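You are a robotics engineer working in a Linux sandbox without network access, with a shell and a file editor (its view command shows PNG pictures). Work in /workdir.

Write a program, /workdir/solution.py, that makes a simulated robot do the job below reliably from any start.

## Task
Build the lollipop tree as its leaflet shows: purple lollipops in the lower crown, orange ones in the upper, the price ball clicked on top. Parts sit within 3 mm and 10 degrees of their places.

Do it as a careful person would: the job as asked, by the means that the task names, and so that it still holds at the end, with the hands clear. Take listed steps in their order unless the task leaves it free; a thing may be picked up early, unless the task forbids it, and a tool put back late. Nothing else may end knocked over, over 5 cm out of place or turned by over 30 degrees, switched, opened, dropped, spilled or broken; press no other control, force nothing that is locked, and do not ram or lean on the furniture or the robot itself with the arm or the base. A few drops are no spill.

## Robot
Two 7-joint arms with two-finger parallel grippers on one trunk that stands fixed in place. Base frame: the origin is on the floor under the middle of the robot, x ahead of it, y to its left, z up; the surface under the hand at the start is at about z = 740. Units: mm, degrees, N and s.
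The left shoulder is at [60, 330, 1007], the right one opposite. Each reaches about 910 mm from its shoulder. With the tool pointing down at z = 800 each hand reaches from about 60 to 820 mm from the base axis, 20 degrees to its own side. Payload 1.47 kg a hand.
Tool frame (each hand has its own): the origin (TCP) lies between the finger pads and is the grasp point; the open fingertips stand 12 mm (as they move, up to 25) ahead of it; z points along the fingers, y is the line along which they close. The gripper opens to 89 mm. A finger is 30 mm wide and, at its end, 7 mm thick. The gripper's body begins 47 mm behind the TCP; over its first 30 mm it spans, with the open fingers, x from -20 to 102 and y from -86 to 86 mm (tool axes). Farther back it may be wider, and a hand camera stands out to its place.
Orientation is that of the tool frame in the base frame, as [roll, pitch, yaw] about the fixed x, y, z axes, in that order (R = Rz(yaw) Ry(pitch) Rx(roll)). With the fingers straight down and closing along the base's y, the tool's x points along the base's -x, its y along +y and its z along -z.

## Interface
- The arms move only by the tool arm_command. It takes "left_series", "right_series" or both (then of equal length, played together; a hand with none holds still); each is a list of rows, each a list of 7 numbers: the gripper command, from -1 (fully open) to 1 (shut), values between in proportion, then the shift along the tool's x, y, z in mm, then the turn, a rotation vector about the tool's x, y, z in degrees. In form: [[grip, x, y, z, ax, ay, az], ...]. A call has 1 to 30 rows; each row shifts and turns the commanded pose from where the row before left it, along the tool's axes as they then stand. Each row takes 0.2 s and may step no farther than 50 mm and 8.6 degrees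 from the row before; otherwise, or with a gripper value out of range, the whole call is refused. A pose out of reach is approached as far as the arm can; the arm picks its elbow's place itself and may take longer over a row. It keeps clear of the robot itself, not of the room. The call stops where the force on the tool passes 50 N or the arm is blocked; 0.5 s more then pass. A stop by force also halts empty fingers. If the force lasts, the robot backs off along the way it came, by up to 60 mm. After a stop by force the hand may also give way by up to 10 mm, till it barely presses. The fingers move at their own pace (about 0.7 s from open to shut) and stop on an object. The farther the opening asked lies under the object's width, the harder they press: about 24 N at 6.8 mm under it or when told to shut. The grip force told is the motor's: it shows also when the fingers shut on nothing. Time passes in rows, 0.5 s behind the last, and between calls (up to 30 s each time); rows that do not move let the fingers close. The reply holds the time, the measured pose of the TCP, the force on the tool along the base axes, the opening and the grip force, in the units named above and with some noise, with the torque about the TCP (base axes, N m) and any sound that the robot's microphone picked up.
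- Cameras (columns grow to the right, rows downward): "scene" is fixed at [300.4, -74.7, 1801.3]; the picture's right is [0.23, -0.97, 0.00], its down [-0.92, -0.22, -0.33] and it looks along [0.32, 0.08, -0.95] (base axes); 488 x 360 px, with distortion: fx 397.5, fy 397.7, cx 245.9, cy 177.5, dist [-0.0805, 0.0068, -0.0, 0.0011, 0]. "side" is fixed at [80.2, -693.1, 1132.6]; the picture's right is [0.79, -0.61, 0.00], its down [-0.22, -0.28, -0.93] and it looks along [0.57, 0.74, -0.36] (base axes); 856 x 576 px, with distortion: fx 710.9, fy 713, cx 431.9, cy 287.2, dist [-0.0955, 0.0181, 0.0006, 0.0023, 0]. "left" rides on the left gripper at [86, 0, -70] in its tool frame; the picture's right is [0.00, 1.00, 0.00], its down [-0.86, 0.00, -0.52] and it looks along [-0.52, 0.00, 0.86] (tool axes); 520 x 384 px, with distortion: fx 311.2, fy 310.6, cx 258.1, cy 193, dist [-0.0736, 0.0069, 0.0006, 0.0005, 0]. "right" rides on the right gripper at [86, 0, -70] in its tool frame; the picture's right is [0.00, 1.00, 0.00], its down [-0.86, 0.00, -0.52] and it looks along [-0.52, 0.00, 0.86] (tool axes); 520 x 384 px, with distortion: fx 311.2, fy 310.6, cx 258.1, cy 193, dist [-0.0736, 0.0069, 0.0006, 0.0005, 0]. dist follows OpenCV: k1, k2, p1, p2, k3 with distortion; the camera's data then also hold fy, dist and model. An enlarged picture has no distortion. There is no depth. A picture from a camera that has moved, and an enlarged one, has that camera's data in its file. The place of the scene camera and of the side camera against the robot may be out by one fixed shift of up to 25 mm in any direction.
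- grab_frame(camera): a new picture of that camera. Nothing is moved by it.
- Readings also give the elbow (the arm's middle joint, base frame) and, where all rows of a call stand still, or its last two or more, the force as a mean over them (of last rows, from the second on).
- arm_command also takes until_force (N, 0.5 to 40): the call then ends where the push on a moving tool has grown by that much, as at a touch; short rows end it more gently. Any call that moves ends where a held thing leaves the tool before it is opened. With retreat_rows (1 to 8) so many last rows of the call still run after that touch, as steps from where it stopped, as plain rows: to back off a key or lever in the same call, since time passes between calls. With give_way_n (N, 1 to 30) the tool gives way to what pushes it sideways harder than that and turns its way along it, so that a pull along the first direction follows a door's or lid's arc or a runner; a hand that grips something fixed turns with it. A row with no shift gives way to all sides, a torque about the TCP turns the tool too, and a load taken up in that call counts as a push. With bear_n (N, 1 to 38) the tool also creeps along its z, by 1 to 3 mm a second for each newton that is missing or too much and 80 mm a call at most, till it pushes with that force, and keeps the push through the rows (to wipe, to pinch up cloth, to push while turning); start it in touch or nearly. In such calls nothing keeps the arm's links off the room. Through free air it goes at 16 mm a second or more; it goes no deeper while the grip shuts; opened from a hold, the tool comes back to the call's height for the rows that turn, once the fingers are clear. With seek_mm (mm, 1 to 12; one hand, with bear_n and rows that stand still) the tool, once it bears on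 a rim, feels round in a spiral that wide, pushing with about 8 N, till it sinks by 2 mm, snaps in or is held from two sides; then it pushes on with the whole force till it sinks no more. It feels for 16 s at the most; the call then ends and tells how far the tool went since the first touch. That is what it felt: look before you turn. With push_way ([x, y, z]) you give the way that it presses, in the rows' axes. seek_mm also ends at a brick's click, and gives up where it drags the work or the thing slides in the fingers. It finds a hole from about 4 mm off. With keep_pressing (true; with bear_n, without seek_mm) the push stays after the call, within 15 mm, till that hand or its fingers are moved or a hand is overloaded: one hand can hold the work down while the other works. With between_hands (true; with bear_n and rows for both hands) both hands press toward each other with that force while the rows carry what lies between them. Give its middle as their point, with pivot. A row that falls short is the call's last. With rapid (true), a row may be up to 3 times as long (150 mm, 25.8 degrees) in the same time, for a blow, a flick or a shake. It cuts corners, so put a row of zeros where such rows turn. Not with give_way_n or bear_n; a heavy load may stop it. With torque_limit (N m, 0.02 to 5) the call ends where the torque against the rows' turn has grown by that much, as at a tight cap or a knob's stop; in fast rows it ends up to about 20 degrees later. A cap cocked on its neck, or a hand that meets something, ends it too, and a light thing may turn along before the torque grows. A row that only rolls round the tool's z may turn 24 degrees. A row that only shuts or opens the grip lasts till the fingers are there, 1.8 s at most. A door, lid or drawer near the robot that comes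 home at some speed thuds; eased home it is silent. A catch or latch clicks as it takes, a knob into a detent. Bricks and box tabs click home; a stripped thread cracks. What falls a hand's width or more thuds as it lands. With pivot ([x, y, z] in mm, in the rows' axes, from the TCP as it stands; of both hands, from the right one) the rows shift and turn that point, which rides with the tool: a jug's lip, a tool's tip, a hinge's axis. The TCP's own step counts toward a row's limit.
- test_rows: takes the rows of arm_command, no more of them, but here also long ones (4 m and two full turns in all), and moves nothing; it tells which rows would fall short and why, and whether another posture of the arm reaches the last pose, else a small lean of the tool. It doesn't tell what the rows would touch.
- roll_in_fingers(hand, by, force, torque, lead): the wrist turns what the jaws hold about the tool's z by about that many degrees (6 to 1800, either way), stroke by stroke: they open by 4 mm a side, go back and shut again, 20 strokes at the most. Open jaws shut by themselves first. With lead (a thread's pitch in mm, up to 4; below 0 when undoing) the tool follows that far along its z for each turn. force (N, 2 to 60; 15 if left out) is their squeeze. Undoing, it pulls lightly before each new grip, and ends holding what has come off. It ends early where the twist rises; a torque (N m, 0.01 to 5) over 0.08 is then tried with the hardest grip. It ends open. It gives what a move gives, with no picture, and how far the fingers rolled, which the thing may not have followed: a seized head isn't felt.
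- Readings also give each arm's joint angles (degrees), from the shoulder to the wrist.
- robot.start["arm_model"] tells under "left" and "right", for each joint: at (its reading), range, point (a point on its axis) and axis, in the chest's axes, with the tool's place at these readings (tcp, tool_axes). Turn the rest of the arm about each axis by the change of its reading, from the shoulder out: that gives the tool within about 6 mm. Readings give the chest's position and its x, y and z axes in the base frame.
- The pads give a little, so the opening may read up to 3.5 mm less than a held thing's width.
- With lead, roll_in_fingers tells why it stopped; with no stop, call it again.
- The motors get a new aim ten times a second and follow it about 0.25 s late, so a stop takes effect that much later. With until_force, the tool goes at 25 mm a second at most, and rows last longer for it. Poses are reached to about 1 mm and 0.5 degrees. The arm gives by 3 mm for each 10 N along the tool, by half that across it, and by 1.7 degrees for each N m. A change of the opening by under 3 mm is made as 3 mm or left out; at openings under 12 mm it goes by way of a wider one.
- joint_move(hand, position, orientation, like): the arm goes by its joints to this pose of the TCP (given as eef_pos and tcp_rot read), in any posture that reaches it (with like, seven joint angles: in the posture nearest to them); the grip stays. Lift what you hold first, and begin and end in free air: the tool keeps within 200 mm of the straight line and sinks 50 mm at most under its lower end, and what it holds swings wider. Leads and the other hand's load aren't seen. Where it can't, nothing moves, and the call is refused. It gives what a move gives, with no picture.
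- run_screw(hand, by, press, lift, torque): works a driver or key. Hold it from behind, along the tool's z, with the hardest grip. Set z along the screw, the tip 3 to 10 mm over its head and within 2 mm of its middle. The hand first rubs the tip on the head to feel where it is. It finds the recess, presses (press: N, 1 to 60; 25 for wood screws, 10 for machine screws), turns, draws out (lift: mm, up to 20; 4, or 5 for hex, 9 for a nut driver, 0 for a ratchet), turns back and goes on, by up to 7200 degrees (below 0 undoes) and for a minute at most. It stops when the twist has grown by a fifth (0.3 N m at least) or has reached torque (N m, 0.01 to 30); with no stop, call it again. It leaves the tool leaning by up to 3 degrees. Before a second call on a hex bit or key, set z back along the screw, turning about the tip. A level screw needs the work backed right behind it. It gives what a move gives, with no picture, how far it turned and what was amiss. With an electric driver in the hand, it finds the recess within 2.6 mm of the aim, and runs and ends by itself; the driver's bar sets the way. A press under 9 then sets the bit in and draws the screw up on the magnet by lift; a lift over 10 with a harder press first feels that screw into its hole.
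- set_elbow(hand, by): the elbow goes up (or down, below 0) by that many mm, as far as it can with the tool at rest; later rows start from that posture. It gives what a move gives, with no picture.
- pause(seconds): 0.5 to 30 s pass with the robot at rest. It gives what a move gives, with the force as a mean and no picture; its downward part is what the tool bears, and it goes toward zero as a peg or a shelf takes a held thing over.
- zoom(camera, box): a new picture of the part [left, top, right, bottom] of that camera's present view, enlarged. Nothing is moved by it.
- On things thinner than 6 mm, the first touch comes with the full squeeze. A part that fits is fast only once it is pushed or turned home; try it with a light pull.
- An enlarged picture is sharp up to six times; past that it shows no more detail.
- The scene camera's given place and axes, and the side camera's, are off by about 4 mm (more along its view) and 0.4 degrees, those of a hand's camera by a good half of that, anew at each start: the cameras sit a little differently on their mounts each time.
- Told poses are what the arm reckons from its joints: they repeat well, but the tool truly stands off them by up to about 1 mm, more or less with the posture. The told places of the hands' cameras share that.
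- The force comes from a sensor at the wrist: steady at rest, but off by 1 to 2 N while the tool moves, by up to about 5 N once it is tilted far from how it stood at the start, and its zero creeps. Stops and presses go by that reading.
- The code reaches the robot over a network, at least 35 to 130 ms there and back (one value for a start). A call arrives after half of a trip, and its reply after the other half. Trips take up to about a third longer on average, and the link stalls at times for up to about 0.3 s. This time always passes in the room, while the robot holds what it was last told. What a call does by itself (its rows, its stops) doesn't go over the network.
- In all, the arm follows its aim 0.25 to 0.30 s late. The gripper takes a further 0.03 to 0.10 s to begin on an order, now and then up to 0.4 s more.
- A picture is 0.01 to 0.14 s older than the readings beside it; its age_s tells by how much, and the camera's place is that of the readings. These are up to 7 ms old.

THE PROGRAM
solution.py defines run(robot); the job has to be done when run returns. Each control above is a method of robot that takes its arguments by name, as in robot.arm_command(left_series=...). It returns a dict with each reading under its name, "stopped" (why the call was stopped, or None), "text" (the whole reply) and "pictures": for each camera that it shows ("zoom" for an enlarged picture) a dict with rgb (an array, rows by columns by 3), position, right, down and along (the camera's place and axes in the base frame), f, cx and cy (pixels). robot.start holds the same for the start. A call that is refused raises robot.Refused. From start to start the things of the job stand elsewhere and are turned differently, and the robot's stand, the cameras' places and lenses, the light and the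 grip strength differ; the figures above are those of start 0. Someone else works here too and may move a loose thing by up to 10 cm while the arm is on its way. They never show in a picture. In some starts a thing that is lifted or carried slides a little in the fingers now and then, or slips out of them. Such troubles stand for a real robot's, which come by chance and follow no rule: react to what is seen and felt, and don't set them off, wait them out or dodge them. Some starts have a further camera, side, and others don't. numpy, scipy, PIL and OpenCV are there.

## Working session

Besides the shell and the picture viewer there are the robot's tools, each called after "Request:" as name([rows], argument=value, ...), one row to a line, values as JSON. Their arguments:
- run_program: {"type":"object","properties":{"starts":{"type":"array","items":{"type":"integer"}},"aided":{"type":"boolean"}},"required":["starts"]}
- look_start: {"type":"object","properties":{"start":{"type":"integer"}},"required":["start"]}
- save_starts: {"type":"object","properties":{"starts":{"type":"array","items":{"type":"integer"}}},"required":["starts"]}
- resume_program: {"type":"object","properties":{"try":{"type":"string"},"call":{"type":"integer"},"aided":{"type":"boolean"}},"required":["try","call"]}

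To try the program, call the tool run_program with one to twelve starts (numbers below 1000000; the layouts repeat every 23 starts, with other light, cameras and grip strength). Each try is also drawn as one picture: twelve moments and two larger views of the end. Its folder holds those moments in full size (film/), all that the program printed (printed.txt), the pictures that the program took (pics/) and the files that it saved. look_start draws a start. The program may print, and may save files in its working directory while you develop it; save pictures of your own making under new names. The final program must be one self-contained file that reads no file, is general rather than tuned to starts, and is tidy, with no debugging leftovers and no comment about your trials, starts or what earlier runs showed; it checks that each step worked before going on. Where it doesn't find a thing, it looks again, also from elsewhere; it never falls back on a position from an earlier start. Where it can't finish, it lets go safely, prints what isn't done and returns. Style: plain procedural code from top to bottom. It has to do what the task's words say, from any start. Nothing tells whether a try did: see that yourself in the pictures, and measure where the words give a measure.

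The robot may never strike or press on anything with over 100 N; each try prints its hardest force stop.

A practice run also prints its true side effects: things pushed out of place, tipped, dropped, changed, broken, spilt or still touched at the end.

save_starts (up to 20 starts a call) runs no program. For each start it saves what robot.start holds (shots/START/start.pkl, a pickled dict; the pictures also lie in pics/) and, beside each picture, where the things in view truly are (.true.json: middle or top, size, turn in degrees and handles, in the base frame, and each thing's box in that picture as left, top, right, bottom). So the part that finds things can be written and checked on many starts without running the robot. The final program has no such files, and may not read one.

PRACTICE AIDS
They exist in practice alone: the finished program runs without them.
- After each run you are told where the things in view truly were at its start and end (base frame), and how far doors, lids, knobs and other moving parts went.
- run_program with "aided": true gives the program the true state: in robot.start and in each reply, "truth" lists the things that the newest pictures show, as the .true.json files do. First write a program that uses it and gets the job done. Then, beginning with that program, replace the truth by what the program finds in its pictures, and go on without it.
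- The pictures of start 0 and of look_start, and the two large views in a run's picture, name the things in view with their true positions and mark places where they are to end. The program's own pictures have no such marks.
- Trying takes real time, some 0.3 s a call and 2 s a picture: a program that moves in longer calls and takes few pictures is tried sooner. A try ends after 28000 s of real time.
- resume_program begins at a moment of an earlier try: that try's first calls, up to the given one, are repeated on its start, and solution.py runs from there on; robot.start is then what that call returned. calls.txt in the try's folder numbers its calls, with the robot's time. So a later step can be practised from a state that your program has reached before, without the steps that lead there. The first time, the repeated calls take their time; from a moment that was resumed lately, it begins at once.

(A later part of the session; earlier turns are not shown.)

```bash
cd /workdir && wc -l src/*.py dev/hooks.py && cat build.sh
```

```text
   43 src/00_header.py
   70 src/10_geometry.py
   68 src/20_kinematics.py
   86 src/30_solids.py
  151 src/35_shapes.py
  125 src/40_pictures.py
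  219 src/50_finding.py
  270 src/60_motion.py
  153 src/65_looking.py
  206 src/70_planning.py
  228 src/80_steps.py
   36 src/90_run.py
   51 dev/hooks.py
 1706 total
#!/bin/bash
# usage: build.sh [extra files appended]
cd /workdir; cat src/*.py "$@" > solution.py; cat src/*.py > dev/S.py
```

```bash
cd /workdir && cat src/00_header.py src/10_geometry.py src/20_kinematics.py src/30_solids.py src/35_shapes.py
```

```text
"""Builds the lollipop tree: wide crown, spacer, narrow crown, price ball, purple and orange lollipops.

The hand cameras find the room and the parts, whose outlines are fitted to the pictures. Each part
is gripped so that the same hold also reaches its seat; where no such hold exists, it is first laid
down somewhere handier. It is measured again in the fingers, put in by feel and checked by sight.
Units are mm, degrees and N; poses are 4 x 4 matrices in the base frame.
"""
import cv2
import numpy as np
from numpy.linalg import inv
from scipy import ndimage
from scipy.spatial.transform import Rotation

UP = np.array([0.0, 0.0, 1.0])
TABLE = 740.0
MAP_STEP = 3.0
MAP_X, MAP_Y = np.arange(150, 1150, MAP_STEP), np.arange(-850, 850, MAP_STEP)
FULL_OPENING = 89.0
CAMERA_PLACE, CAMERA_PITCH = [85.5, 0.0, -70.5], 31.1

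LEAFLET_LEAN, LEAFLET_LENGTH = 28.0, 315.0
BASE_TOP, POST_SHOULDER, POST_TOP = 10.0, 135.0, 154.0
HUB_HEIGHT, SPACER_HEIGHT = 42.0, 30.0
HEAD_RADIUS, STICK_LENGTH, TUBE_DEPTH = 12.25, 82.8, 26.0
BALL_RADIUS, NECK_LENGTH = 17.85, 30.15
# The first tube's azimuth from a corner of the bore, its mouth's radius and height, and its lean.
TUBES = {"wide crown": (36.0, 45.1, 28.25, 35.0), "narrow crown": (0.0, 30.0, 31.4, 20.0)}
# Where the origin of each part sits on the post, over the stand's foot.
SEAT_HEIGHT = {"wide crown": BASE_TOP, "spacer": BASE_TOP + HUB_HEIGHT,
               "narrow crown": BASE_TOP + HUB_HEIGHT + SPACER_HEIGHT, "price ball": 172.0}
CROWN_OF = {"purple lollipop": "wide crown", "orange lollipop": "narrow crown"}
ROUND = list(CROWN_OF) + ["price ball"]
STEPS = list(SEAT_HEIGHT) + ["purple lollipop"] * 5 + ["orange lollipop"] * 5
# The gap at which a part is lined up with its seat, and how much wider than it the fingers let go.
ENTRY_GAP, RELEASE_GAP = 6.0, 12.0
# How far a part on the tree may be off its known pose: three shifts and three turns.
SEATED_SPREAD = [2, 2, 0.7, 0.3, 0.3, 3]
WORST_COST = 22.0

# The table's colour under white light; then each tone's hue, hue width and range of saturation.
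TABLE_COLOUR = np.array([1.0, 0.97, 0.8])
HUES = {"orange": (31, 10, 0.64, 2), "yellow": (47, 9, 0.56, 2), "red": (2, 13, 0.48, 2),
        "purple": (295, 32, 0.3, 2), "blue": (215, 25, 0.33, 2), "wood": (30, 10, 0.33, 0.64)}


# ---------------------------------------------------------------- geometry

def unit(v):
    v = np.asarray(v, float)
    return v / np.maximum(np.linalg.norm(v, axis=-1, keepdims=True), 1e-12)


def length(v):
    return np.linalg.norm(v, axis=-1)


def wrap(angle, period=360.0):
    return (angle + period / 2) % period - period / 2


def shift(x, y, z):
    """Poses (4 x 4) that only translate; the arguments may be arrays."""
    p = np.stack(np.broadcast_arrays(x, y, z), -1)
    pose = np.tile(np.eye(4), p.shape[:-1] + (1, 1))
    pose[..., :3, 3] = p
    return pose


def turn(axis, degrees):
    """Poses that only turn, about "x", "y" or "z"; the angle may be an array."""
    angle = np.radians(degrees)
    i, j = {"x": (1, 2), "y": (2, 0), "z": (0, 1)}[axis]
    pose = np.tile(np.eye(4), np.shape(angle) + (1, 1))
    pose[..., i, i] = pose[..., j, j] = np.cos(angle)
    pose[..., j, i] = np.sin(angle)
    pose[..., i, j] = -np.sin(angle)
    return pose


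def frame(origin, z, x=None):
    """The pose at origin with that z axis and an x axis as near to x as can be."""
    z = unit(z)
    if x is None:
        x = np.where(np.abs(z[..., 2:]) > 0.9, [1.0, 0.0, 0.0], UP)
    y = unit(np.cross(z, x))
    pose = np.tile(np.eye(4), y.shape[:-1] + (1, 1))
    pose[..., :3, 0], pose[..., :3, 1], pose[..., :3, 2], pose[..., :3, 3] = np.cross(y, z), y, z, origin
    return pose


def small_move(six):
    """The pose for a shift (mm) and a rotation vector (degrees)."""
    pose = shift(*six[:3])
    pose[:3, :3] = Rotation.from_rotvec(six[3:], degrees=True).as_matrix()
    return pose


def place(pose, points):
    """Points (n x 3) given in a frame, or in each of many frames, in the parent's axes."""
    return np.asarray(points, float) @ np.swapaxes(pose[..., :3, :3], -1, -2) + pose[..., None, :3, 3]


def spot(pose, x, y, z):
    return pose[..., :3, :3] @ np.array([x, y, z], float) + pose[..., :3, 3]


def angle_between(a, b):
    return np.degrees(np.arccos(np.clip(np.sum(unit(a) * unit(b), -1), -1, 1)))


def grid(*ranges):
    """All combinations of the ranges' values, as one flat array for each range."""
    return [g.ravel() for g in np.meshgrid(*[np.asarray(r, float) for r in ranges], indexing="ij")]


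# ---------------------------------------------------------------- kinematics

def arm_links(start, hand):
    """An arm's link vectors at zero joint angles, where its axes lie along z and y in turn."""
    model = start["arm_model"][hand]
    carried, points, signs = np.eye(4), [], []
    for point, axis, angle in zip(model["point"], model["axis"], model["at"]):
        points.append(spot(carried, *point))
        signs.append(np.sign(np.sum(carried[:3, :3] @ axis)))
        back = small_move(np.r_[0, 0, 0, -angle * unit(axis)])
        carried = carried @ shift(*point) @ back @ inv(shift(*point))
    flat = np.array([1.0, 0.0, 1.0])
    return {"shoulder": points[0] + start["chest position"],
            "upper": (points[3] - points[0]) * flat,
            "fore": (points[5] - points[3]) * flat,
            "hand": (spot(carried, *model["tcp"]) - points[5]) * flat,
            "signs": np.array(signs), "range": np.array(model["range"], float)}


def link_poses(arm, joints):
    """The frames of the elbow (before and after its joint), the wrist and the tool."""
    a = np.moveaxis(np.asarray(joints) * arm["signs"], -1, 0)
    upper = shift(*arm["shoulder"]) @ turn("z", a[0]) @ turn("y", a[1]) @ turn("z", a[2]) @ shift(*arm["upper"])
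    fore = upper @ turn("y", a[3])
    wrist = fore @ shift(*arm["fore"]) @ turn("z", a[4]) @ turn("y", a[5])
    return upper, fore, wrist, wrist @ shift(*arm["hand"]) @ turn("z", a[6] + 180)


def postures(arm, tools):
    """Joint angles that reach the tool poses: (which pose, angles, awkwardness) for each found.

    The last joint is sampled; the other six follow in closed form.
    """
    def slope(x, z):
        return np.degrees(np.arctan2(x, z))

    upper, fore, hand = arm["upper"], arm["fore"], arm["hand"]
    which, a7 = grid(range(len(tools)), np.arange(-168, 169, 3))
    which = which.astype(int)
    sx, sy, sz = spot(inv(tools), *arm["shoulder"])[which].T
    c7, s7 = np.cos(np.radians(a7)), np.sin(np.radians(a7))
    reach = np.stack([c7 * sx - s7 * sy, s7 * sx + c7 * sy, -sz], -1) - hand
    stretch = (length(reach) ** 2 - upper @ upper - fore @ fore) / (2 * length(upper) * length(fore))
    a4 = slope(*upper[::2]) - slope(*fore[::2]) + np.degrees(np.arccos(np.clip(stretch, -1, 1)))
    bend = np.radians(slope(*upper[::2]) - a4)
    vx, vz = fore[0] + length(upper) * np.sin(bend), fore[2] + length(upper) * np.cos(bend)
    good = (stretch < 0.96) & (stretch > -0.85) & (np.abs(reach[:, 1]) < 0.97 * np.abs(vx))
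    which, a7, a4, vx, vz, reach = (np.concatenate([v[good]] * 2) for v in (which, a7, a4, vx, vz, reach))
    a5 = np.degrees(np.arcsin(-reach[:, 1] / vx))
    a5[good.sum():] = wrap(180 - a5[good.sum():])
    a6 = wrap(slope(vx * np.cos(np.radians(a5)), vz) - slope(reach[:, 0], reach[:, 2]))
    good = (np.abs(a5) < 135) & (a6 > 8) & (a6 < 160)
    which, a4, a5, a6, a7 = (v[good] for v in (which, a4, a5, a6, a7))
    wrist = tools[which] @ turn("z", -a7 - 180) @ shift(*-hand)
    elbow = wrist @ turn("y", -a6) @ turn("z", -a5) @ shift(*-fore) @ turn("y", -a4)
    a1, a3 = slope(elbow[:, 1, 2], elbow[:, 0, 2]), slope(elbow[:, 2, 1], -elbow[:, 2, 0])
    a2 = np.degrees(np.arccos(np.clip(elbow[:, 2, 2], -1, 1)))
    flip = np.abs(a1) + np.abs(a3) > 180
    a1, a2, a3 = wrap(a1 + 180 * flip), np.where(flip, -a2, a2), wrap(a3 + 180 * flip)
    joints = np.stack([a1, a2, a3, a4, a5, a6, a7], -1) * arm["signs"]
    spare = np.minimum(joints - arm["range"][:, 0], arm["range"][:, 1] - joints).min(-1, initial=180)
    swivel = angle_between(elbow[:, :3, 1], np.cross(UP, wrist[:, :3, 3] - arm["shoulder"]))
    awkward = ((swivel / 45) ** 2 + (a5 / 110) ** 2 + (np.maximum(22 - spare, 0) / 14) ** 2
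               + (np.maximum(62 - a4, 0) / 18) ** 2 + (np.maximum(a6 - 130, 0) / 20) ** 2)
    good = (spare > 6) & (swivel < 85)
    return which[good], joints[good], awkward[good]


# ---------------------------------------------------------------- solids
# A solid is (pose, half sizes, rounding, is it round): a rounded box or a cylinder about z.

def box(pose, half, rounding=0.0):
    return pose, np.asarray(half, float) - rounding, rounding, False


def sphere(centre, radius):
    return box(shift(*centre), [radius] * 3, radius)


def rod(a, b, radius):
    a, b = np.asarray(a, float), np.asarray(b, float)
    return frame((a + b) / 2, b - a), np.array([radius, radius, length(b - a) / 2]), 0.0, True


def bar(a, b, half_x, half_y):
    a, b = np.asarray(a, float), np.asarray(b, float)
    return box(frame((a + b) / 2, b - a, [1.0, 0, 0]), [half_x, half_y, length(b - a) / 2 + half_y])


def moved(pose, solids):
    return [(pose @ solid[0],) + solid[1:] for solid in solids]


def distance_to(solid, points):
    pose, half, rounding, is_round = solid
    local = np.abs((points - pose[:3, 3]) @ pose[:3, :3])
    if is_round:
        over = [np.hypot(local[..., 0], local[..., 1]) - half[0], local[..., 2] - half[2]]
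    else:
        over = [local[..., k] - half[k] for k in range(3)]
    return np.sqrt(sum(np.maximum(o, 0) ** 2 for o in over)) + np.minimum(np.maximum.reduce(over), 0) - rounding


def gaps(solids, centres, radii, enough=45.0):
    """The gap between each sphere and the nearest solid, cut off at `enough`."""
    flat = centres.reshape(-1, 3)
    radii = np.broadcast_to(radii, centres.shape[:-1]).ravel()
    gap = np.full(len(flat), enough)
    low = flat[:, 2] - radii - enough
    for solid in solids:
        middle, extent = solid[0][:3, 3], np.abs(solid[0][:3, :3]) @ solid[1] + solid[2]
        near = np.flatnonzero(low < middle[2] + extent[2])
        for k in (1, 0):
            near = near[np.abs(flat[near, k] - middle[k]) < extent[k] + enough + radii[near]]
        if len(near):
            gap[near] = np.minimum(gap[near], distance_to(solid, flat[near]) - radii[near])
    return gap.reshape(centres.shape[:-1])


def hidden(eye, points, solids, margin):
    """Which points have a solid, grown by margin, between them and the eye."""
    rays, far = unit(points - eye), length(points - eye)
    covered = np.zeros(len(points), bool)
    for solid in solids:
        size, middle = length(solid[1]) + solid[2] + abs(margin), solid[0][:3, 3] - eye
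        along = rays @ middle
        near = np.flatnonzero(~covered & (middle @ middle - along ** 2 < size ** 2))
        if len(near):
            steps = np.clip(along[near, None] + np.linspace(-size, size, 17), 0, far[near, None])
            covered[near] = distance_to(solid, eye + steps[..., None] * rays[near, None]).min(1) < margin
    return covered


def tip_reach(opening):
    """How far the fingertips stand ahead of the TCP: the fingers swing on 55 mm links."""
    return np.sqrt(55.0 ** 2 - (opening / 2 - 9.0) ** 2) - 30.0


def finger_joints(opening):
    """The linkage of the finger on the tool's +y side: knuckle, inner root, outer corner, outer root."""
    corner = [0, np.interp(opening, [0, 25, 89], [46, 57, 80]), np.interp(opening, [0, 25, 89], [-42, -46, -66])]
    return np.array([[0, opening / 2 + 11, tip_reach(opening) - 46], [0, 20, -76], corner, [0, 38, -85]])


def finger_solids(opening):
    tip, solids = tip_reach(opening), []
    for side in (1, -1):
        knuckle, inner, corner, outer = finger_joints(opening) * [1, side, 1]
        solids += [box(shift(0, side * (opening / 2 + 3.5), tip - 19.5), [16, 3.5, 19.5]),
                   box(shift(0, side * (opening / 2 + 9.5), tip - 25), [8, 3.5, 17]),
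                   bar(knuckle, inner, 14.5, 7), bar(knuckle, corner, 10, 8), bar(corner, outer, 7, 8)]
    return solids + [box(shift(0, 0, -75), [27, 51, 28], 5)]


# ---------------------------------------------------------------- shapes of the things
# A thing's z axis points up when it is built in. Its shape holds: the tone, middle and radius of its
# blob in a picture, outlines (convex bodies by their corners, with a tone), marks (points, the tone
# that they show and its weight), solids and rests (its poses on the table); for a part also spheres
# round it and grips (the frame at the top of a body that can be gripped, its width and its length).

def turned(profile, sides=36):
    """The corners of a body turned about z from (radius, height) pairs."""
    angles = np.arange(sides) * 2 * np.pi / sides
    return np.concatenate([np.c_[r * np.cos(angles), r * np.sin(angles), np.full(sides, z)] for r, z in profile])


def beads(a, b, radius, count):
    """A row of spheres (x, y, z, radius) from a to b."""
    return np.c_[np.linspace(a, b, count), np.full(count, radius)]


def tube_frames(kind):
    """The frames at a crown's five mouths, with z pointing out of the tube."""
    azimuth, radius, height, lean = TUBES[kind]
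    return turn("z", azimuth + 72 * np.arange(5)) @ shift(radius, 0, height) @ turn("y", lean)


def rest_poses(corners, downs):
    """The poses in which a body lies on the table with each of these directions of its own down."""
    poses = inv(frame([0, 0, 0], -unit(downs)))
    return shift(0, 0, TABLE - place(poses, corners)[..., 2].min(-1)) @ poses


def crown_shape(kind, tone):
    tubes = tube_frames(kind)
    bodies = [turned([(15, 0), (15, HUB_HEIGHT)])] + [place(t, turned([(6, 0), (6, -29.4)], 20)) for t in tubes]
    corners = np.concatenate(bodies)
    between = turn("z", TUBES[kind][0] + 36) @ turn("y", -np.arange(0, 181.0))
    downs = spot(between, 0, 0, -1)
    height = ((corners - [0, 0, 19]) @ downs.T).max(0)
    stable = np.flatnonzero(height == ndimage.minimum_filter1d(height, 25))
    spheres = np.concatenate([beads([0, 0, 9], [0, 0, 33], 16, 3)]
                             + [beads(spot(t, 0, 0, -26), spot(t, 0, 0, -3), 7, 4) for t in tubes])
    return {"tone": tone, "outlines": [(body, tone) for body in bodies], "middle": [0, 0, 21], "radius": 26,
            "solids": [rod([0, 0, 0], [0, 0, HUB_HEIGHT], 15)] + [rod(t[:3, 3], spot(t, 0, 0, -29.4), 6) for t in tubes],
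            "rests": rest_poses(corners, downs[stable]), "spheres": spheres,
            "marks": [(np.concatenate([b[::3] * 0.85 + b.mean(0) * 0.15 for b in bodies]), tone, 1)],
            "grips": [(shift(0, 0, HUB_HEIGHT), 30.0, HUB_HEIGHT), (tubes[0], 12.0, 29.4)]}


def spacer_shape():
    body = turned([(12.5, 0), (12.5, SPACER_HEIGHT)])
    corners = turned([(9.8, SPACER_HEIGHT)], 5)
    return {"tone": "contrast", "middle": [0, 0, 15], "radius": 14,
            "solids": [rod([0, 0, 0], [0, 0, SPACER_HEIGHT], 12.5)],
            "outlines": [(body, None), (turned([(10.9, SPACER_HEIGHT)], 5), None)],
            "rests": rest_poses(body, [[0, 0, -1], [1, 0, 0]]), "spheres": beads([0, 0, 8], [0, 0, 22], 14, 2),
            "marks": [(turned([(11.5, 29), (11.5, 15), (11.5, 2)], 12), "pale", 1),
                      (turned([(11.5, SPACER_HEIGHT)], 15), "light", 0.5),
                      (corners, "light", -0.2), (corners * [-1, 1, 1], "light", 0.2)],
            "grips": [(shift(0, 0, SPACER_HEIGHT), 25.0, SPACER_HEIGHT)]}


def ball_shape():
    latitudes = np.radians(np.linspace(-90, 90, 21))
    body = turned(BALL_RADIUS * np.c_[np.cos(latitudes), np.sin(latitudes)], 44)
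    neck = turned([(9.55, -14), (9.55, -NECK_LENGTH)])
    return {"tone": "red", "middle": [0, 0, 0], "radius": 18,
            "marks": [(turned([(7, 16), (13, 12), (15.5, 8), (15.5, -8), (12, -13)], 12), "red", 1),
                      (turned([(17.3, 4), (17.3, -4)], 12), "pale", 0.4), (turned([(8, -21), (8, -28)], 8), "red", 0.5)],
            "outlines": [(body, None), (neck, "red"), (turned([(16.95, 6.2)]), None), (turned([(16.95, -6.2)]), None)],
            "solids": [sphere([0, 0, 0], BALL_RADIUS), rod([0, 0, -10], [0, 0, -NECK_LENGTH], 9.55)],
            "rests": rest_poses(np.r_[body, neck], [[0, 0, -1], [1, 0, -0.07]]),
            "spheres": np.array([[0, 0, 0, BALL_RADIUS], [0, 0, -22, 11]]), "grips": [(np.eye(4), 35.0, 0)]}


def lollipop_shape(tone):
    latitudes = np.radians(np.linspace(0, 90, 9))
    cap = np.c_[HEAD_RADIUS * np.cos(latitudes), 3.6 + 8.55 * np.sin(latitudes)]
    head = turned(np.r_[cap, cap * [1, -1]], 40)
    stick = turned([(2, -21), (2, 0.5 - STICK_LENGTH), (1.4, -STICK_LENGTH)], 12)
    along = np.linspace(-29, 1.5 - STICK_LENGTH, 9)
    on, off = (np.transpose(grid([0], [-side, side], along)) for side in (1.0, 3.6))
    off = np.r_[off, np.transpose(grid([0], [0], -STICK_LENGTH - np.arange(1.5, 10, 3)))]
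    return {"tone": tone, "middle": [0, 0, 0], "radius": HEAD_RADIUS, "outlines": [(head, tone), (stick, "pale")],
            "marks": [(0.85 * head[::23], tone, 1), (turned([(1.5, -15), (1.5, -21)], 4), tone, 0.5),
                      (on, "light", 0.7), (off, "light", -0.7), (on, "pale", 0.6), (off, "pale", -0.6)],
            "solids": [sphere([0, 0, 0], HEAD_RADIUS + 0.3), rod([0, 0, -10], [0, 0, -24.5], 4.5),
                       rod([0, 0, -24], [0, 0, -STICK_LENGTH], 2)],
            "rests": rest_poses(np.r_[head, stick], [[1, 0, -0.13]]),
            "spheres": np.r_[[[0, 0, 0, 12.7]], beads([0, 0, -16], [0, 0, 2 - STICK_LENGTH], 2.5, 14)],
            "grips": [(np.eye(4), 2 * HEAD_RADIUS, 0), (shift(0, 0, -25), 4.0, 55)]}


def stand_shape():
    post = turned([(8.05, BASE_TOP), (8.05, POST_SHOULDER), (5.7, 141.7)], 5)
    pin = turned([(4, 141.7), (4, POST_TOP - 0.8), (3.2, POST_TOP)], 20)
    corners = turned([(7.3, POST_SHOULDER)], 5)
    return {"tone": "black", "middle": [0, 0, 8], "radius": 66, "rests": [shift(0, 0, TABLE)],
            "marks": [(turned([(63, 8)], 30), "black", 1), (turned([(70, 4)], 30), "black", -1),
                      (corners, "light", 0.1), (corners * [-1, 1, 1], "light", -0.1)],
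            "outlines": [(turned([(66, 0), (66, 7.8)], 90), "grey"), (post, None), (pin, None)],
            "solids": [rod([0, 0, 0], [0, 0, 8], 66), rod([0, 0, 0], [0, 0, BASE_TOP], 63),
                       rod([0, 0, 0], [0, 0, 70], 6.5), rod([0, 0, 70], [0, 0, POST_SHOULDER], 6.5),
                       rod([0, 0, POST_SHOULDER], [0, 0, POST_TOP], 4)]}


def rack_shape():
    corners = np.transpose(grid([-130, 130], [-25, 25], [0, 32]))
    return {"middle": [0, 0, 16], "outlines": [(corners, "wood")], "solids": [box(shift(0, 0, 16), [130, 25, 16])]}


SHAPES = {"stand": stand_shape(), "rack": rack_shape(), "spacer": spacer_shape(), "price ball": ball_shape(),
          "wide crown": crown_shape("wide crown", "yellow"), "narrow crown": crown_shape("narrow crown", "blue"),
          "purple lollipop": lollipop_shape("purple"), "orange lollipop": lollipop_shape("orange")}

# Spheres round the hand (without its fingers), the upper arm, the forearm and the wrist.
HAND_SPHERES = np.concatenate([
    beads([0, -32, -71], [0, 32, -71], 28, 3), beads([0, -25, -100], [0, 25, -100], 34, 2),
    beads([0, -14, -135], [0, 14, -135], 40, 2), beads([-44, 0, -108], [-44, 0, -93], 22, 2),
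    beads([42, 0, -117], [76, 0, -97], 10, 4), [[92, 0, -81, 20]]])
ARM_SPHERES = [np.array([[-40, 0, -140, 80], [0, 0, 0, 95]]),
               np.array([[-55, 0, 80, 88], [-78, 0, 170, 55], [-78, 0, 255, 78], [-78, 0, 342, 84]]),
               np.array([[-70, 0, -10, 52], [-76, 0, 35, 46], [-76, 0, 75, 44]])]


def finger_spheres(opening):
    tip, face = tip_reach(opening), opening / 2
    knuckle, inner, corner, outer = finger_joints(opening)
    across = np.array([8.0, 0, 0])
    spheres = np.concatenate(
        [beads([-12, face + 3.5, z], [12, face + 3.5, z], 3.5, 5) for z in tip - np.array([3.5, 9, 15, 22, 29, 36])]
        + [beads([-14.5, face + y, tip - 0.5], [14.5, face + y, tip - 0.5], 0.5, 2) for y in (0.5, 6.5)]
        + [beads([x, face + 8.5, tip - 13], [x, face + 8.5, tip - 36], 4.7, 4) for x in (-3.5, 3.5)]
        + [beads(knuckle + x, (knuckle + inner) / 2 + x, 8.5, 3) for x in (across, -across)]
        + [beads(knuckle, corner, 10, 4)[1:], beads(corner, outer, 10, 4)[1:3]])
    return np.r_[spheres, spheres * [1, -1, 1, 1]]


def moved_spheres(pose, spheres):
    return np.c_[place(pose, spheres[:, :3]), spheres[:, 3]]


def solids_of(things):
    return [solid for thing in things for solid in moved(thing["pose"], SHAPES[thing["kind"]]["solids"])]


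def corners_of(kind, pose):
    return place(pose, np.concatenate([corners for corners, _ in SHAPES[kind]["outlines"]]))


def middle_of(thing):
    return spot(thing["pose"], *SHAPES[thing["kind"]]["middle"])
```

```bash
cd /workdir && cat src/40_pictures.py src/50_finding.py
```

```text
# ---------------------------------------------------------------- pictures

def ramp(value, start, end):
    return np.clip((value - start) / (end - start), 0, 1)


def tone_of(colours, tone):
    """How much each white-balanced colour (the table's red is 1) belongs to the tone, from 0 to 1."""
    colours = np.asarray(colours, np.float32)
    hsv = cv2.cvtColor(colours.reshape(1, -1, 3) + np.float32(0.02), cv2.COLOR_RGB2HSV).reshape(colours.shape)
    hue, saturation, value = hsv[..., 0], hsv[..., 1], hsv[..., 2]
    if tone in HUES:
        middle, width, least, most = HUES[tone]
        return (ramp(np.abs(wrap(hue - middle)), width * 1.2, width * 0.8) * ramp(value, 0.07, 0.14)
                * ramp(saturation, least - 0.07, least + 0.07) * ramp(saturation, most + 0.04, most - 0.04))
    blueness = (colours[..., 2] + 0.02) / (colours[..., :2].mean(-1) + 0.02)
    grey = ramp(blueness, 0.85, 0.93) * ramp(saturation, 0.4, 0.3)
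    return {"grey": grey, "black": grey * ramp(value, 0.85, 0.6), "light": np.minimum(colours[..., 2], 1.5),
            "pale": ramp(blueness, 0.76, 1.02) * ramp(saturation, 0.35, 0.25)}[tone]


def make_view(arm, picture):
    told = np.eye(4)
    told[:3] = np.c_[picture["right"], picture["down"], picture["along"], picture["position"]]
    focal = picture["f"]
    image = (picture["rgb"] / arm["table colour"] * TABLE_COLOUR).astype(np.float32)
    return {"arm": arm, "told": told, "camera": told @ arm["mount"], "image": cv2.GaussianBlur(image, (0, 0), 0.7),
            "lens": np.array([[focal, 0, picture["cx"]], [0, picture.get("fy", focal), picture["cy"]], [0, 0, 1]]),
            "distortion": np.array(picture.get("dist", np.zeros(5)), float),
            "fingers": moved(arm["tool"], finger_solids(arm["opening"]))}


def camera_in_tool():
    return shift(*CAMERA_PLACE) @ turn("y", -CAMERA_PITCH) @ turn("z", 90)


def look(cell, arm, points=None, border=8.0):
    """A picture from the hand's camera: whole, or enlarged to the points and a border (mm) round them."""
    robot, hand = cell["robot"], arm["name"]
    if points is not None:
        whole = dict(make_view(arm, robot.start["pictures"][hand]), camera=arm["tool"] @ camera_in_tool())
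        size = np.array(whole["image"].shape[1::-1])
        pixels = np.clip(project(whole, points), 0, size)
        pad = border * whole["lens"][0, 0] / length(points - whole["camera"][:3, 3]).mean()
        share = max(np.max((np.ptp(pixels, axis=0) + 2 * pad) / size), 1 / 6)
        if share < 0.85:
            corner = np.clip((pixels.min(0) + pixels.max(0) - share * size) / 2, 0, (1 - share) * size)
            reply = robot.zoom(camera=hand, box=[int(v) for v in np.r_[corner, corner + share * size]])
            return make_view(arm, reply["pictures"]["zoom"])
    return make_view(arm, robot.grab_frame(camera=hand)["pictures"][hand])


def project(view, points):
    local = (np.asarray(points, float) - view["camera"][:3, 3]) @ view["camera"][:3, :3]
    depth = np.maximum(local[..., 2], 1e-3)
    x, y = np.clip(local[..., 0] / depth, -1.6, 1.6), np.clip(local[..., 1] / depth, -1.6, 1.6)
    k1, k2, p1, p2, k3 = view["distortion"]
    r2 = x * x + y * y
    radial = 1 + r2 * (k1 + r2 * (k2 + r2 * k3))
    x, y = x * radial + 2 * p1 * x * y + p2 * (r2 + 2 * x * x), y * radial + p1 * (r2 + 2 * y * y) + 2 * p2 * x * y
    lens = view["lens"]
    return np.stack([lens[0, 2] + lens[0, 0] * x, lens[1, 2] + lens[1, 1] * y], -1)


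def rays_of(view, pixels):
    flat = cv2.undistortPoints(np.asarray(pixels, float).reshape(-1, 1, 2), view["lens"], view["distortion"])
    return unit(np.c_[flat[:, 0], np.ones(len(flat))] @ view["camera"][:3, :3].T)


def in_picture(view, points, border=2):
    pixels = project(view, points)
    return np.all((pixels >= border) & (pixels <= np.array(view["image"].shape[1::-1]) - 1 - border), -1)


def sample(view, points, image=None):
    """The picture's values where the points show."""
    image = view["image"] if image is None else image
    pixels = project(view, points).astype(np.float32).reshape(-1, 2)
    count = len(pixels)
    pixels = np.concatenate([pixels, np.zeros((512 - count % 512, 2), np.float32)]).reshape(-1, 512, 2)
    values = cv2.remap(image, pixels, None, cv2.INTER_LINEAR, borderMode=cv2.BORDER_REPLICATE)
    return values.reshape((-1,) + image.shape[2:])[:count].reshape(np.shape(points)[:-1] + image.shape[2:])


def outline(view, corners, spacing):
    """Points along a convex body's outline as the view sees it, and the outward normals there."""
    eye = view["camera"][:3, 3]
    local = place(inv(frame(eye, corners.mean(0) - eye)), corners)
    flat = local[:, :2] / np.maximum(local[:, 2:], 1) * local[:, 2].mean()
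    hull = cv2.convexHull(flat.astype(np.float32), clockwise=False, returnPoints=False)[:, 0]
    hull = np.append(hull, hull[0])
    run = np.r_[0, np.cumsum(length(np.diff(flat[hull], axis=0)) + 1e-9)]
    at = np.arange(spacing / 2, run[-1], spacing)
    side = np.searchsorted(run, at) - 1
    share = ((at - run[side]) / np.diff(run)[side])[:, None]
    first, second = corners[hull[side]], corners[hull[side + 1]]
    points = first + share * (second - first)
    return points, unit(np.cross(second - first, points - eye))


def edge_offsets(view, points, normals, tone, reach):
    """How far outward along each normal the picture's edge lies (mm), and how clear it is (0 to 1)."""
    pixel = length(points - view["camera"][:3, 3]) / view["lens"][0, 0]
    step = np.maximum(reach / 9, 0.8 * pixel)
    index = np.arange(-12, 13)
    colours = sample(view, points[:, None] + (step[:, None] * index)[..., None] * normals[:, None])
    light = (colours - 0.55 * colours.mean(-1, keepdims=True)) / (colours.mean((1, 2), keepdims=True) + 0.1)
    change = length(light[:, 4:-2] - light[:, 2:-4])
    peak = (change[:, 1:-1] >= change[:, :-2]) & (change[:, 1:-1] > change[:, 2:])
    clear = peak * ramp(change[:, 1:-1], 0.015, 0.06) * (0.5 + 0.5 * ramp(change[:, 1:-1], 0.04, 0.3))
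    if tone:
        toned = tone_of(colours, tone)
        inside, outside = toned[:, 1:-7], toned[:, 7:-1]
        if tone == "pale":
            clear = clear * np.maximum(ramp(inside - outside, -0.3, 0), ramp(inside, 0.4, 0.7))
        else:
            clear = clear * ramp(inside - outside, 0, 1) * ramp(change[:, 1:-1], 0, 0.2)
    distance = step[:, None] * index[4:-4]
    best = np.argmax(clear / (1 + (distance / np.maximum(reach, 2 * pixel)[:, None]) ** 2), 1)
    rows = np.arange(len(points))
    before, top, after = (change[rows, best + k] for k in range(3))
    between = np.clip((after - before) / np.maximum(2 * (2 * top - before - after), 1e-6), -0.5, 0.5)
    return distance[rows, best] + between * step, clear[rows, best], pixel


# ---------------------------------------------------------------- fitting shapes to pictures

def edges_of(view, kind, pose, reach, blockers):
    """The points of a thing's outline that show: place, normal, the edge's offset, clearness, pixel size."""
    eye, own, found = view["camera"][:3, 3], moved(pose, SHAPES[kind]["solids"]), []
    for corners, tone in SHAPES[kind]["outlines"]:
        size = np.sort(np.ptp(corners, axis=0))[1]
        points, normals = outline(view, place(pose, corners), 0.8 + size / 25)
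        beside = points + 120 * unit(points - eye) + 1.5 * normals if tone else points
        shows = in_picture(view, points, 4) & ~hidden(eye, beside, own, -0.25)
        edges = edge_offsets(view, points, normals, tone, min(reach, size / 3))
        found.append(np.column_stack((points, normals) + edges)[shows])
    found = np.concatenate(found)
    found = found[~hidden(eye, found[:, :3], list(blockers) + view["fingers"], 1.0)]
    return found[:, :3], found[:, 3:6], found[:, 6], found[:, 7], found[:, 8]


def fit(views, kind, pose, spread, blockers=(), axes=np.eye(4), mount=(1e-4,) * 6, reach=3.0):
    """Moves a pose till the outlines meet the pictures' edges; returns it and the share that do.

    `spread` is how far it may shift and turn along the axes. Given a spread for the mount, the
    camera's seat on the hand is fitted as well, and the views are corrected.
    """
    spread, change = np.r_[spread, mount], np.zeros(12)
    centre = frame(spot(pose, *SHAPES[kind]["middle"]), axes[:3, 2], axes[:3, 0])
    start, cameras = inv(centre) @ pose, [view["camera"] for view in views]
    for reach in np.maximum(reach * np.array([1, 0.7, 0.45, 0.3, 0.2, 0.1]), 0.8):
        rows, misses, weights, shares = [], [], [], []
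        for view in views:
            points, normals, offsets, clear, pixel = edges_of(view, kind, pose, reach, blockers)
            levers = [(normals, centre, centre @ small_move(change[:6])), (-normals, view["camera"], view["camera"])]
            rows.append(np.hstack([np.c_[n @ on[:3, :3], np.radians(np.cross(points - at[:3, 3], n) @ on[:3, :3])]
                                   for n, on, at in levers]))
            misses.append(offsets + rows[-1] @ change)
            weights.append(clear / (0.3 + 0.7 * pixel) ** 2)
            meets = ramp(clear, 0.05, 0.3) * ramp(np.abs(offsets) - 0.6 * pixel, 0.8, 0.3)
            shares.append(meets.sum() / max(len(meets), 30))
        rows, misses, weights = map(np.concatenate, (rows, misses, weights))
        for scale in reach * np.array([1.0, 0.6, 0.4, 0.3]):
            trusted = rows.T * weights / (1 + ((rows @ change - misses) / scale) ** 2) ** 2
            prior = np.diag(1 / (spread ** 2 + change ** 2 / 6))
            change = np.linalg.solve(trusted @ rows + prior, trusted @ misses)
        pose = centre @ small_move(change[:6]) @ start
        for view, camera in zip(views, cameras):
            view["camera"] = camera @ small_move(change[6:])
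    return pose, min(shares)


def tone_map(view, tone):
    """The picture's map of a tone. "contrast" is what has no colour, and differs from its surroundings."""
    if tone not in view and tone == "contrast":
        light = tone_map(view, "light")
        around = cv2.medianBlur((160 * light).astype(np.uint8), 31) / 160 + 0.05
        coloured = cv2.dilate(sum(tone_map(view, hue) for hue in HUES), np.ones((5, 5)))
        view[tone] = ramp(np.abs((light + 0.05) / around - 1), 0.12, 0.35) * ramp(coloured, 0.6, 0.1)
        view[tone] *= ramp(cv2.GaussianBlur(tone_map(view, "pale"), (0, 0), 1.5), 0.15, 0.35)
    elif tone not in view:
        view[tone] = tone_of(view["image"], tone)
    return view[tone].astype(np.float32)


def best_match(view, kind, poses):
    """The pose at which the thing's marks show their tones best."""
    scores, eyes = 0, spot(inv(poses), *view["camera"][:3, 3])
    for points, tone, weight in SHAPES[kind]["marks"]:
        facing = np.ones(len(points))
        if kind == "price ball" and length(points).max() < BALL_RADIUS:
            facing = ramp(unit(eyes) @ unit(points).T, 0, 0.3) + 1e-3
        values = sample(view, place(poses, points), tone_map(view, tone))
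        scores = scores + weight * (facing * values).sum(-1) / facing.sum(-1)
    return poses[np.argmax(scores)]


def variants(pose, axes, *ranges):
    """The pose shifted along and turned about the axes by all combinations of six ranges."""
    x, y, z, ax, ay, az = grid(*ranges)
    return axes @ shift(x, y, z) @ turn("z", az) @ turn("y", ay) @ turn("x", ax) @ inv(axes) @ pose


def span(reach, step):
    return np.linspace(-reach, reach, 2 * round(reach / step) + 1)


def match(view, kind, poses, spread, blockers=(), axes=np.eye(4)):
    """The best of many poses, fitted. A stick, or a five-sided bore or post, is sought anew after that."""
    pose, share = fit([view], kind, best_match(view, kind, poses), spread, blockers, axes)
    if kind in ("spacer", "stand"):
        poses = pose @ turn("z", span(36, 2))
    elif kind in CROWN_OF and share < 0.9:
        facing = frame(pose[:3, 3], pose[:3, 2], view["camera"][:3, 3] - pose[:3, 3])
        poses = variants(facing, facing, [0], [0], [0], span(12, 0.5), span(30, 3), [0])
    else:
        return pose, share
    second = fit([view], kind, best_match(view, kind, poses), spread, blockers, axes, reach=1.5)
    return second if second[1] > share + 0.04 * (kind in CROWN_OF) else (pose, share)


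def lying_spread(kind):
    lean = 5.0 if kind in CROWN_OF else 0.05 if kind in ("stand", "rack") else 0.7
    return [20, 20, 0.4, lean, lean, 30]


def match_lying(view, kind, point, blockers=()):
    """The pose and the share of a thing that lies, in any of its rests, where the point shows."""
    eye, offsets, found = view["camera"][:3, 3], span(min(SHAPES[kind]["radius"], 18), 3), []
    for rest in SHAPES[kind]["rests"]:
        middle = spot(rest, *SHAPES[kind]["middle"])
        at = eye + (point - eye) * (middle[2] - eye[2]) / (point[2] - eye[2])
        poses = variants(shift(*at - middle) @ rest, shift(*at), offsets, offsets, [0], [0], [0], span(180, 6))
        pose = best_match(view, kind, poses)
        at = spot(pose, *SHAPES[kind]["middle"])
        poses = variants(pose, shift(*at), span(2, 1), span(2, 1), [0], [0], [0], span(180, 1.5))
        found.append(match(view, kind, poses, lying_spread(kind), blockers))
    return max(found, key=lambda entry: entry[1])


# ---------------------------------------------------------------- the table from above

def table_points(height):
    """The map's points (rows along x, columns along y) at a height over the table."""
    return np.stack(np.broadcast_arrays(MAP_X[:, None], MAP_Y, TABLE + height), -1)


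def seen_on_map(view):
    if "seen" not in view:
        points = table_points(10)
        seen = in_picture(view, points)
        seen[seen] = ~hidden(view["camera"][:3, 3], points[seen], view["fingers"], 6.0)
        view["seen"] = seen
    return view["seen"]


def sightings(view, kind):
    """Points where a whole picture shows a blob of the thing's tone and size, the clearest first."""
    shape = SHAPES[kind]
    points = table_points(spot(shape["rests"][0], *shape["middle"])[2] - TABLE)
    seen, size = seen_on_map(view), shape["radius"] / MAP_STEP
    tone = np.zeros(seen.shape, np.float32)
    tone[seen] = sample(view, points[seen], tone_map(view, shape["tone"]))
    weighted = np.dstack([tone, seen]).astype(np.float32)
    inner, outer = (cv2.GaussianBlur(weighted, (0, 0), size * width) for width in (0.5, 1.3))
    blob = inner[..., 0] - outer[..., 0] / np.maximum(outer[..., 1], 0.01)
    peaks = (blob == ndimage.maximum_filter(blob, int(1.5 * size) | 1)) & (inner[..., 1] > 0.8)
    peaks &= blob > (0.23 if kind == "spacer" else 0.15)
    return points[peaks][np.argsort(-blob[peaks])]


def mosaic(views, height):
    """The table's colours from above, each from the view that sees it most steeply; black where none does."""
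    points = table_points(height)
    colours, nearest = np.zeros(points.shape, np.float32), np.full(points.shape[:2], np.inf)
    for view in views:
        distance = length(points - view["camera"][:3, 3])
        better = seen_on_map(view) & (distance < nearest)
        colours[better], nearest[better] = sample(view, points[better]), distance[better]
    return colours


def patches(mask, least_area):
    """The map points (x, y) of each connected patch that covers that many square mm."""
    labels, count = ndimage.label(mask)
    found = [table_points(0)[labels == k, :2] for k in range(1, count + 1)]
    return [points for points in found if len(points) * MAP_STEP ** 2 > least_area]


def find_walls(views):
    """The table's front, back, right and left: where its colour ends, or where nothing was seen."""
    pale = ndimage.median_filter(tone_of(mosaic(views, 0), "pale"), 3)

    def run_about(places, profile, low, high):
        off = profile > np.median(profile[(places > low) & (places < high)]) + 0.2
        return places[off & (places < low)].max(initial=places[0]), places[off & (places > high)].min(initial=places[-1])

    right, left = run_about(MAP_Y, np.percentile(pale, 15, axis=0), -400, 400)
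    near, far = np.percentile(pale[:, (MAP_Y > right) & (MAP_Y < left)], [8, 25], axis=1)
    return run_about(MAP_X, near, 350, 750)[0], run_about(MAP_X, far, 350, 750)[1], right, left


def find_leaflets(views, bounds, stand):
    """A leaning slab for each leaflet, whose foot is the near edge of a large pale patch by the back wall."""
    _, back, right, left = bounds
    points, slabs = table_points(0), []
    pale = ndimage.binary_opening(ndimage.binary_closing(tone_of(mosaic(views, 0), "pale") > 0.55), np.ones((4, 4)))
    pale &= (MAP_X[:, None] < back - 15) & (MAP_Y > right + 15) & (MAP_Y < left - 15)
    pale &= np.any([seen_on_map(view) for view in views], 0) & (length(points - stand[:3, 3]) > 72)
    for patch in patches(pale, 3000):
        columns = np.unique(patch[:, 1])
        if patch[:, 0].max() < back - 60 or np.ptp(patch[:, 0]) < 80 or len(columns) < 12:
            continue
        edge = np.array([patch[patch[:, 1] == y, 0].min() for y in columns])
        slope, start = grid(np.linspace(-0.3, 0.3, 61), np.arange(edge.min(), back - 80))
        lines = start[:, None] + slope[:, None] * (columns - columns.mean())
        line = lines[np.argmax(ramp(np.abs(lines - edge), 6, 0).sum(1) - 20 * np.abs(slope))]
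        first, last = np.c_[line - 3, columns, 0 * line + TABLE][np.abs(line - edge) < 20][[0, -1]]
        foot = frame((first + last) / 2, UP, np.cross(last - first, UP)) @ turn("y", LEAFLET_LEAN)
        slabs.append(box(foot @ shift(100, 0, LEAFLET_LENGTH / 2), [100, length(last - first) / 2 + 5, LEAFLET_LENGTH / 2]))
    return slabs


def find_clutter(views):
    """Boxes round the wooden things, with the racks fitted closely, and round the red-framed sign."""
    colours, solids = mosaic(views, 16), []
    wood, red = tone_of(colours, "wood") > 0.3, ndimage.binary_closing(tone_of(colours, "red") > 0.3)
    found = [(patch, 3) for patch in patches(ndimage.binary_opening(wood, np.ones((4, 4))), 1000)]
    for patch, rim in found + [(patch, 12) for patch in patches(ndimage.binary_fill_holes(red) & ~red, 900)]:
        middle, size, yaw = cv2.minAreaRect(patch.astype(np.float32))
        pose = shift(*middle, TABLE) @ turn("z", yaw + 90 * (size[1] > size[0]))
        if abs(max(size) - 260) < 30 and abs(min(size) - 55) < 20:
            solids += moved(fit(views, "rack", pose, lying_spread("rack"), reach=9.0)[0], SHAPES["rack"]["solids"])
        else:
            solids.append(box(pose @ shift(0, 0, 15), [max(size) / 2 + rim, min(size) / 2 + rim, 15]))
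    return solids


def wall_solids(front, back, right, left):
    return [box(shift(front + 940, 0, TABLE - 50), [1000, 2000, 50]), box(shift(back + 500, 0, 1000), [500, 2000, 1000]),
            box(shift(0, left + 500, 1000), [2000, 500, 1000]), box(shift(0, right - 500, 1000), [2000, 500, 1000])]
```

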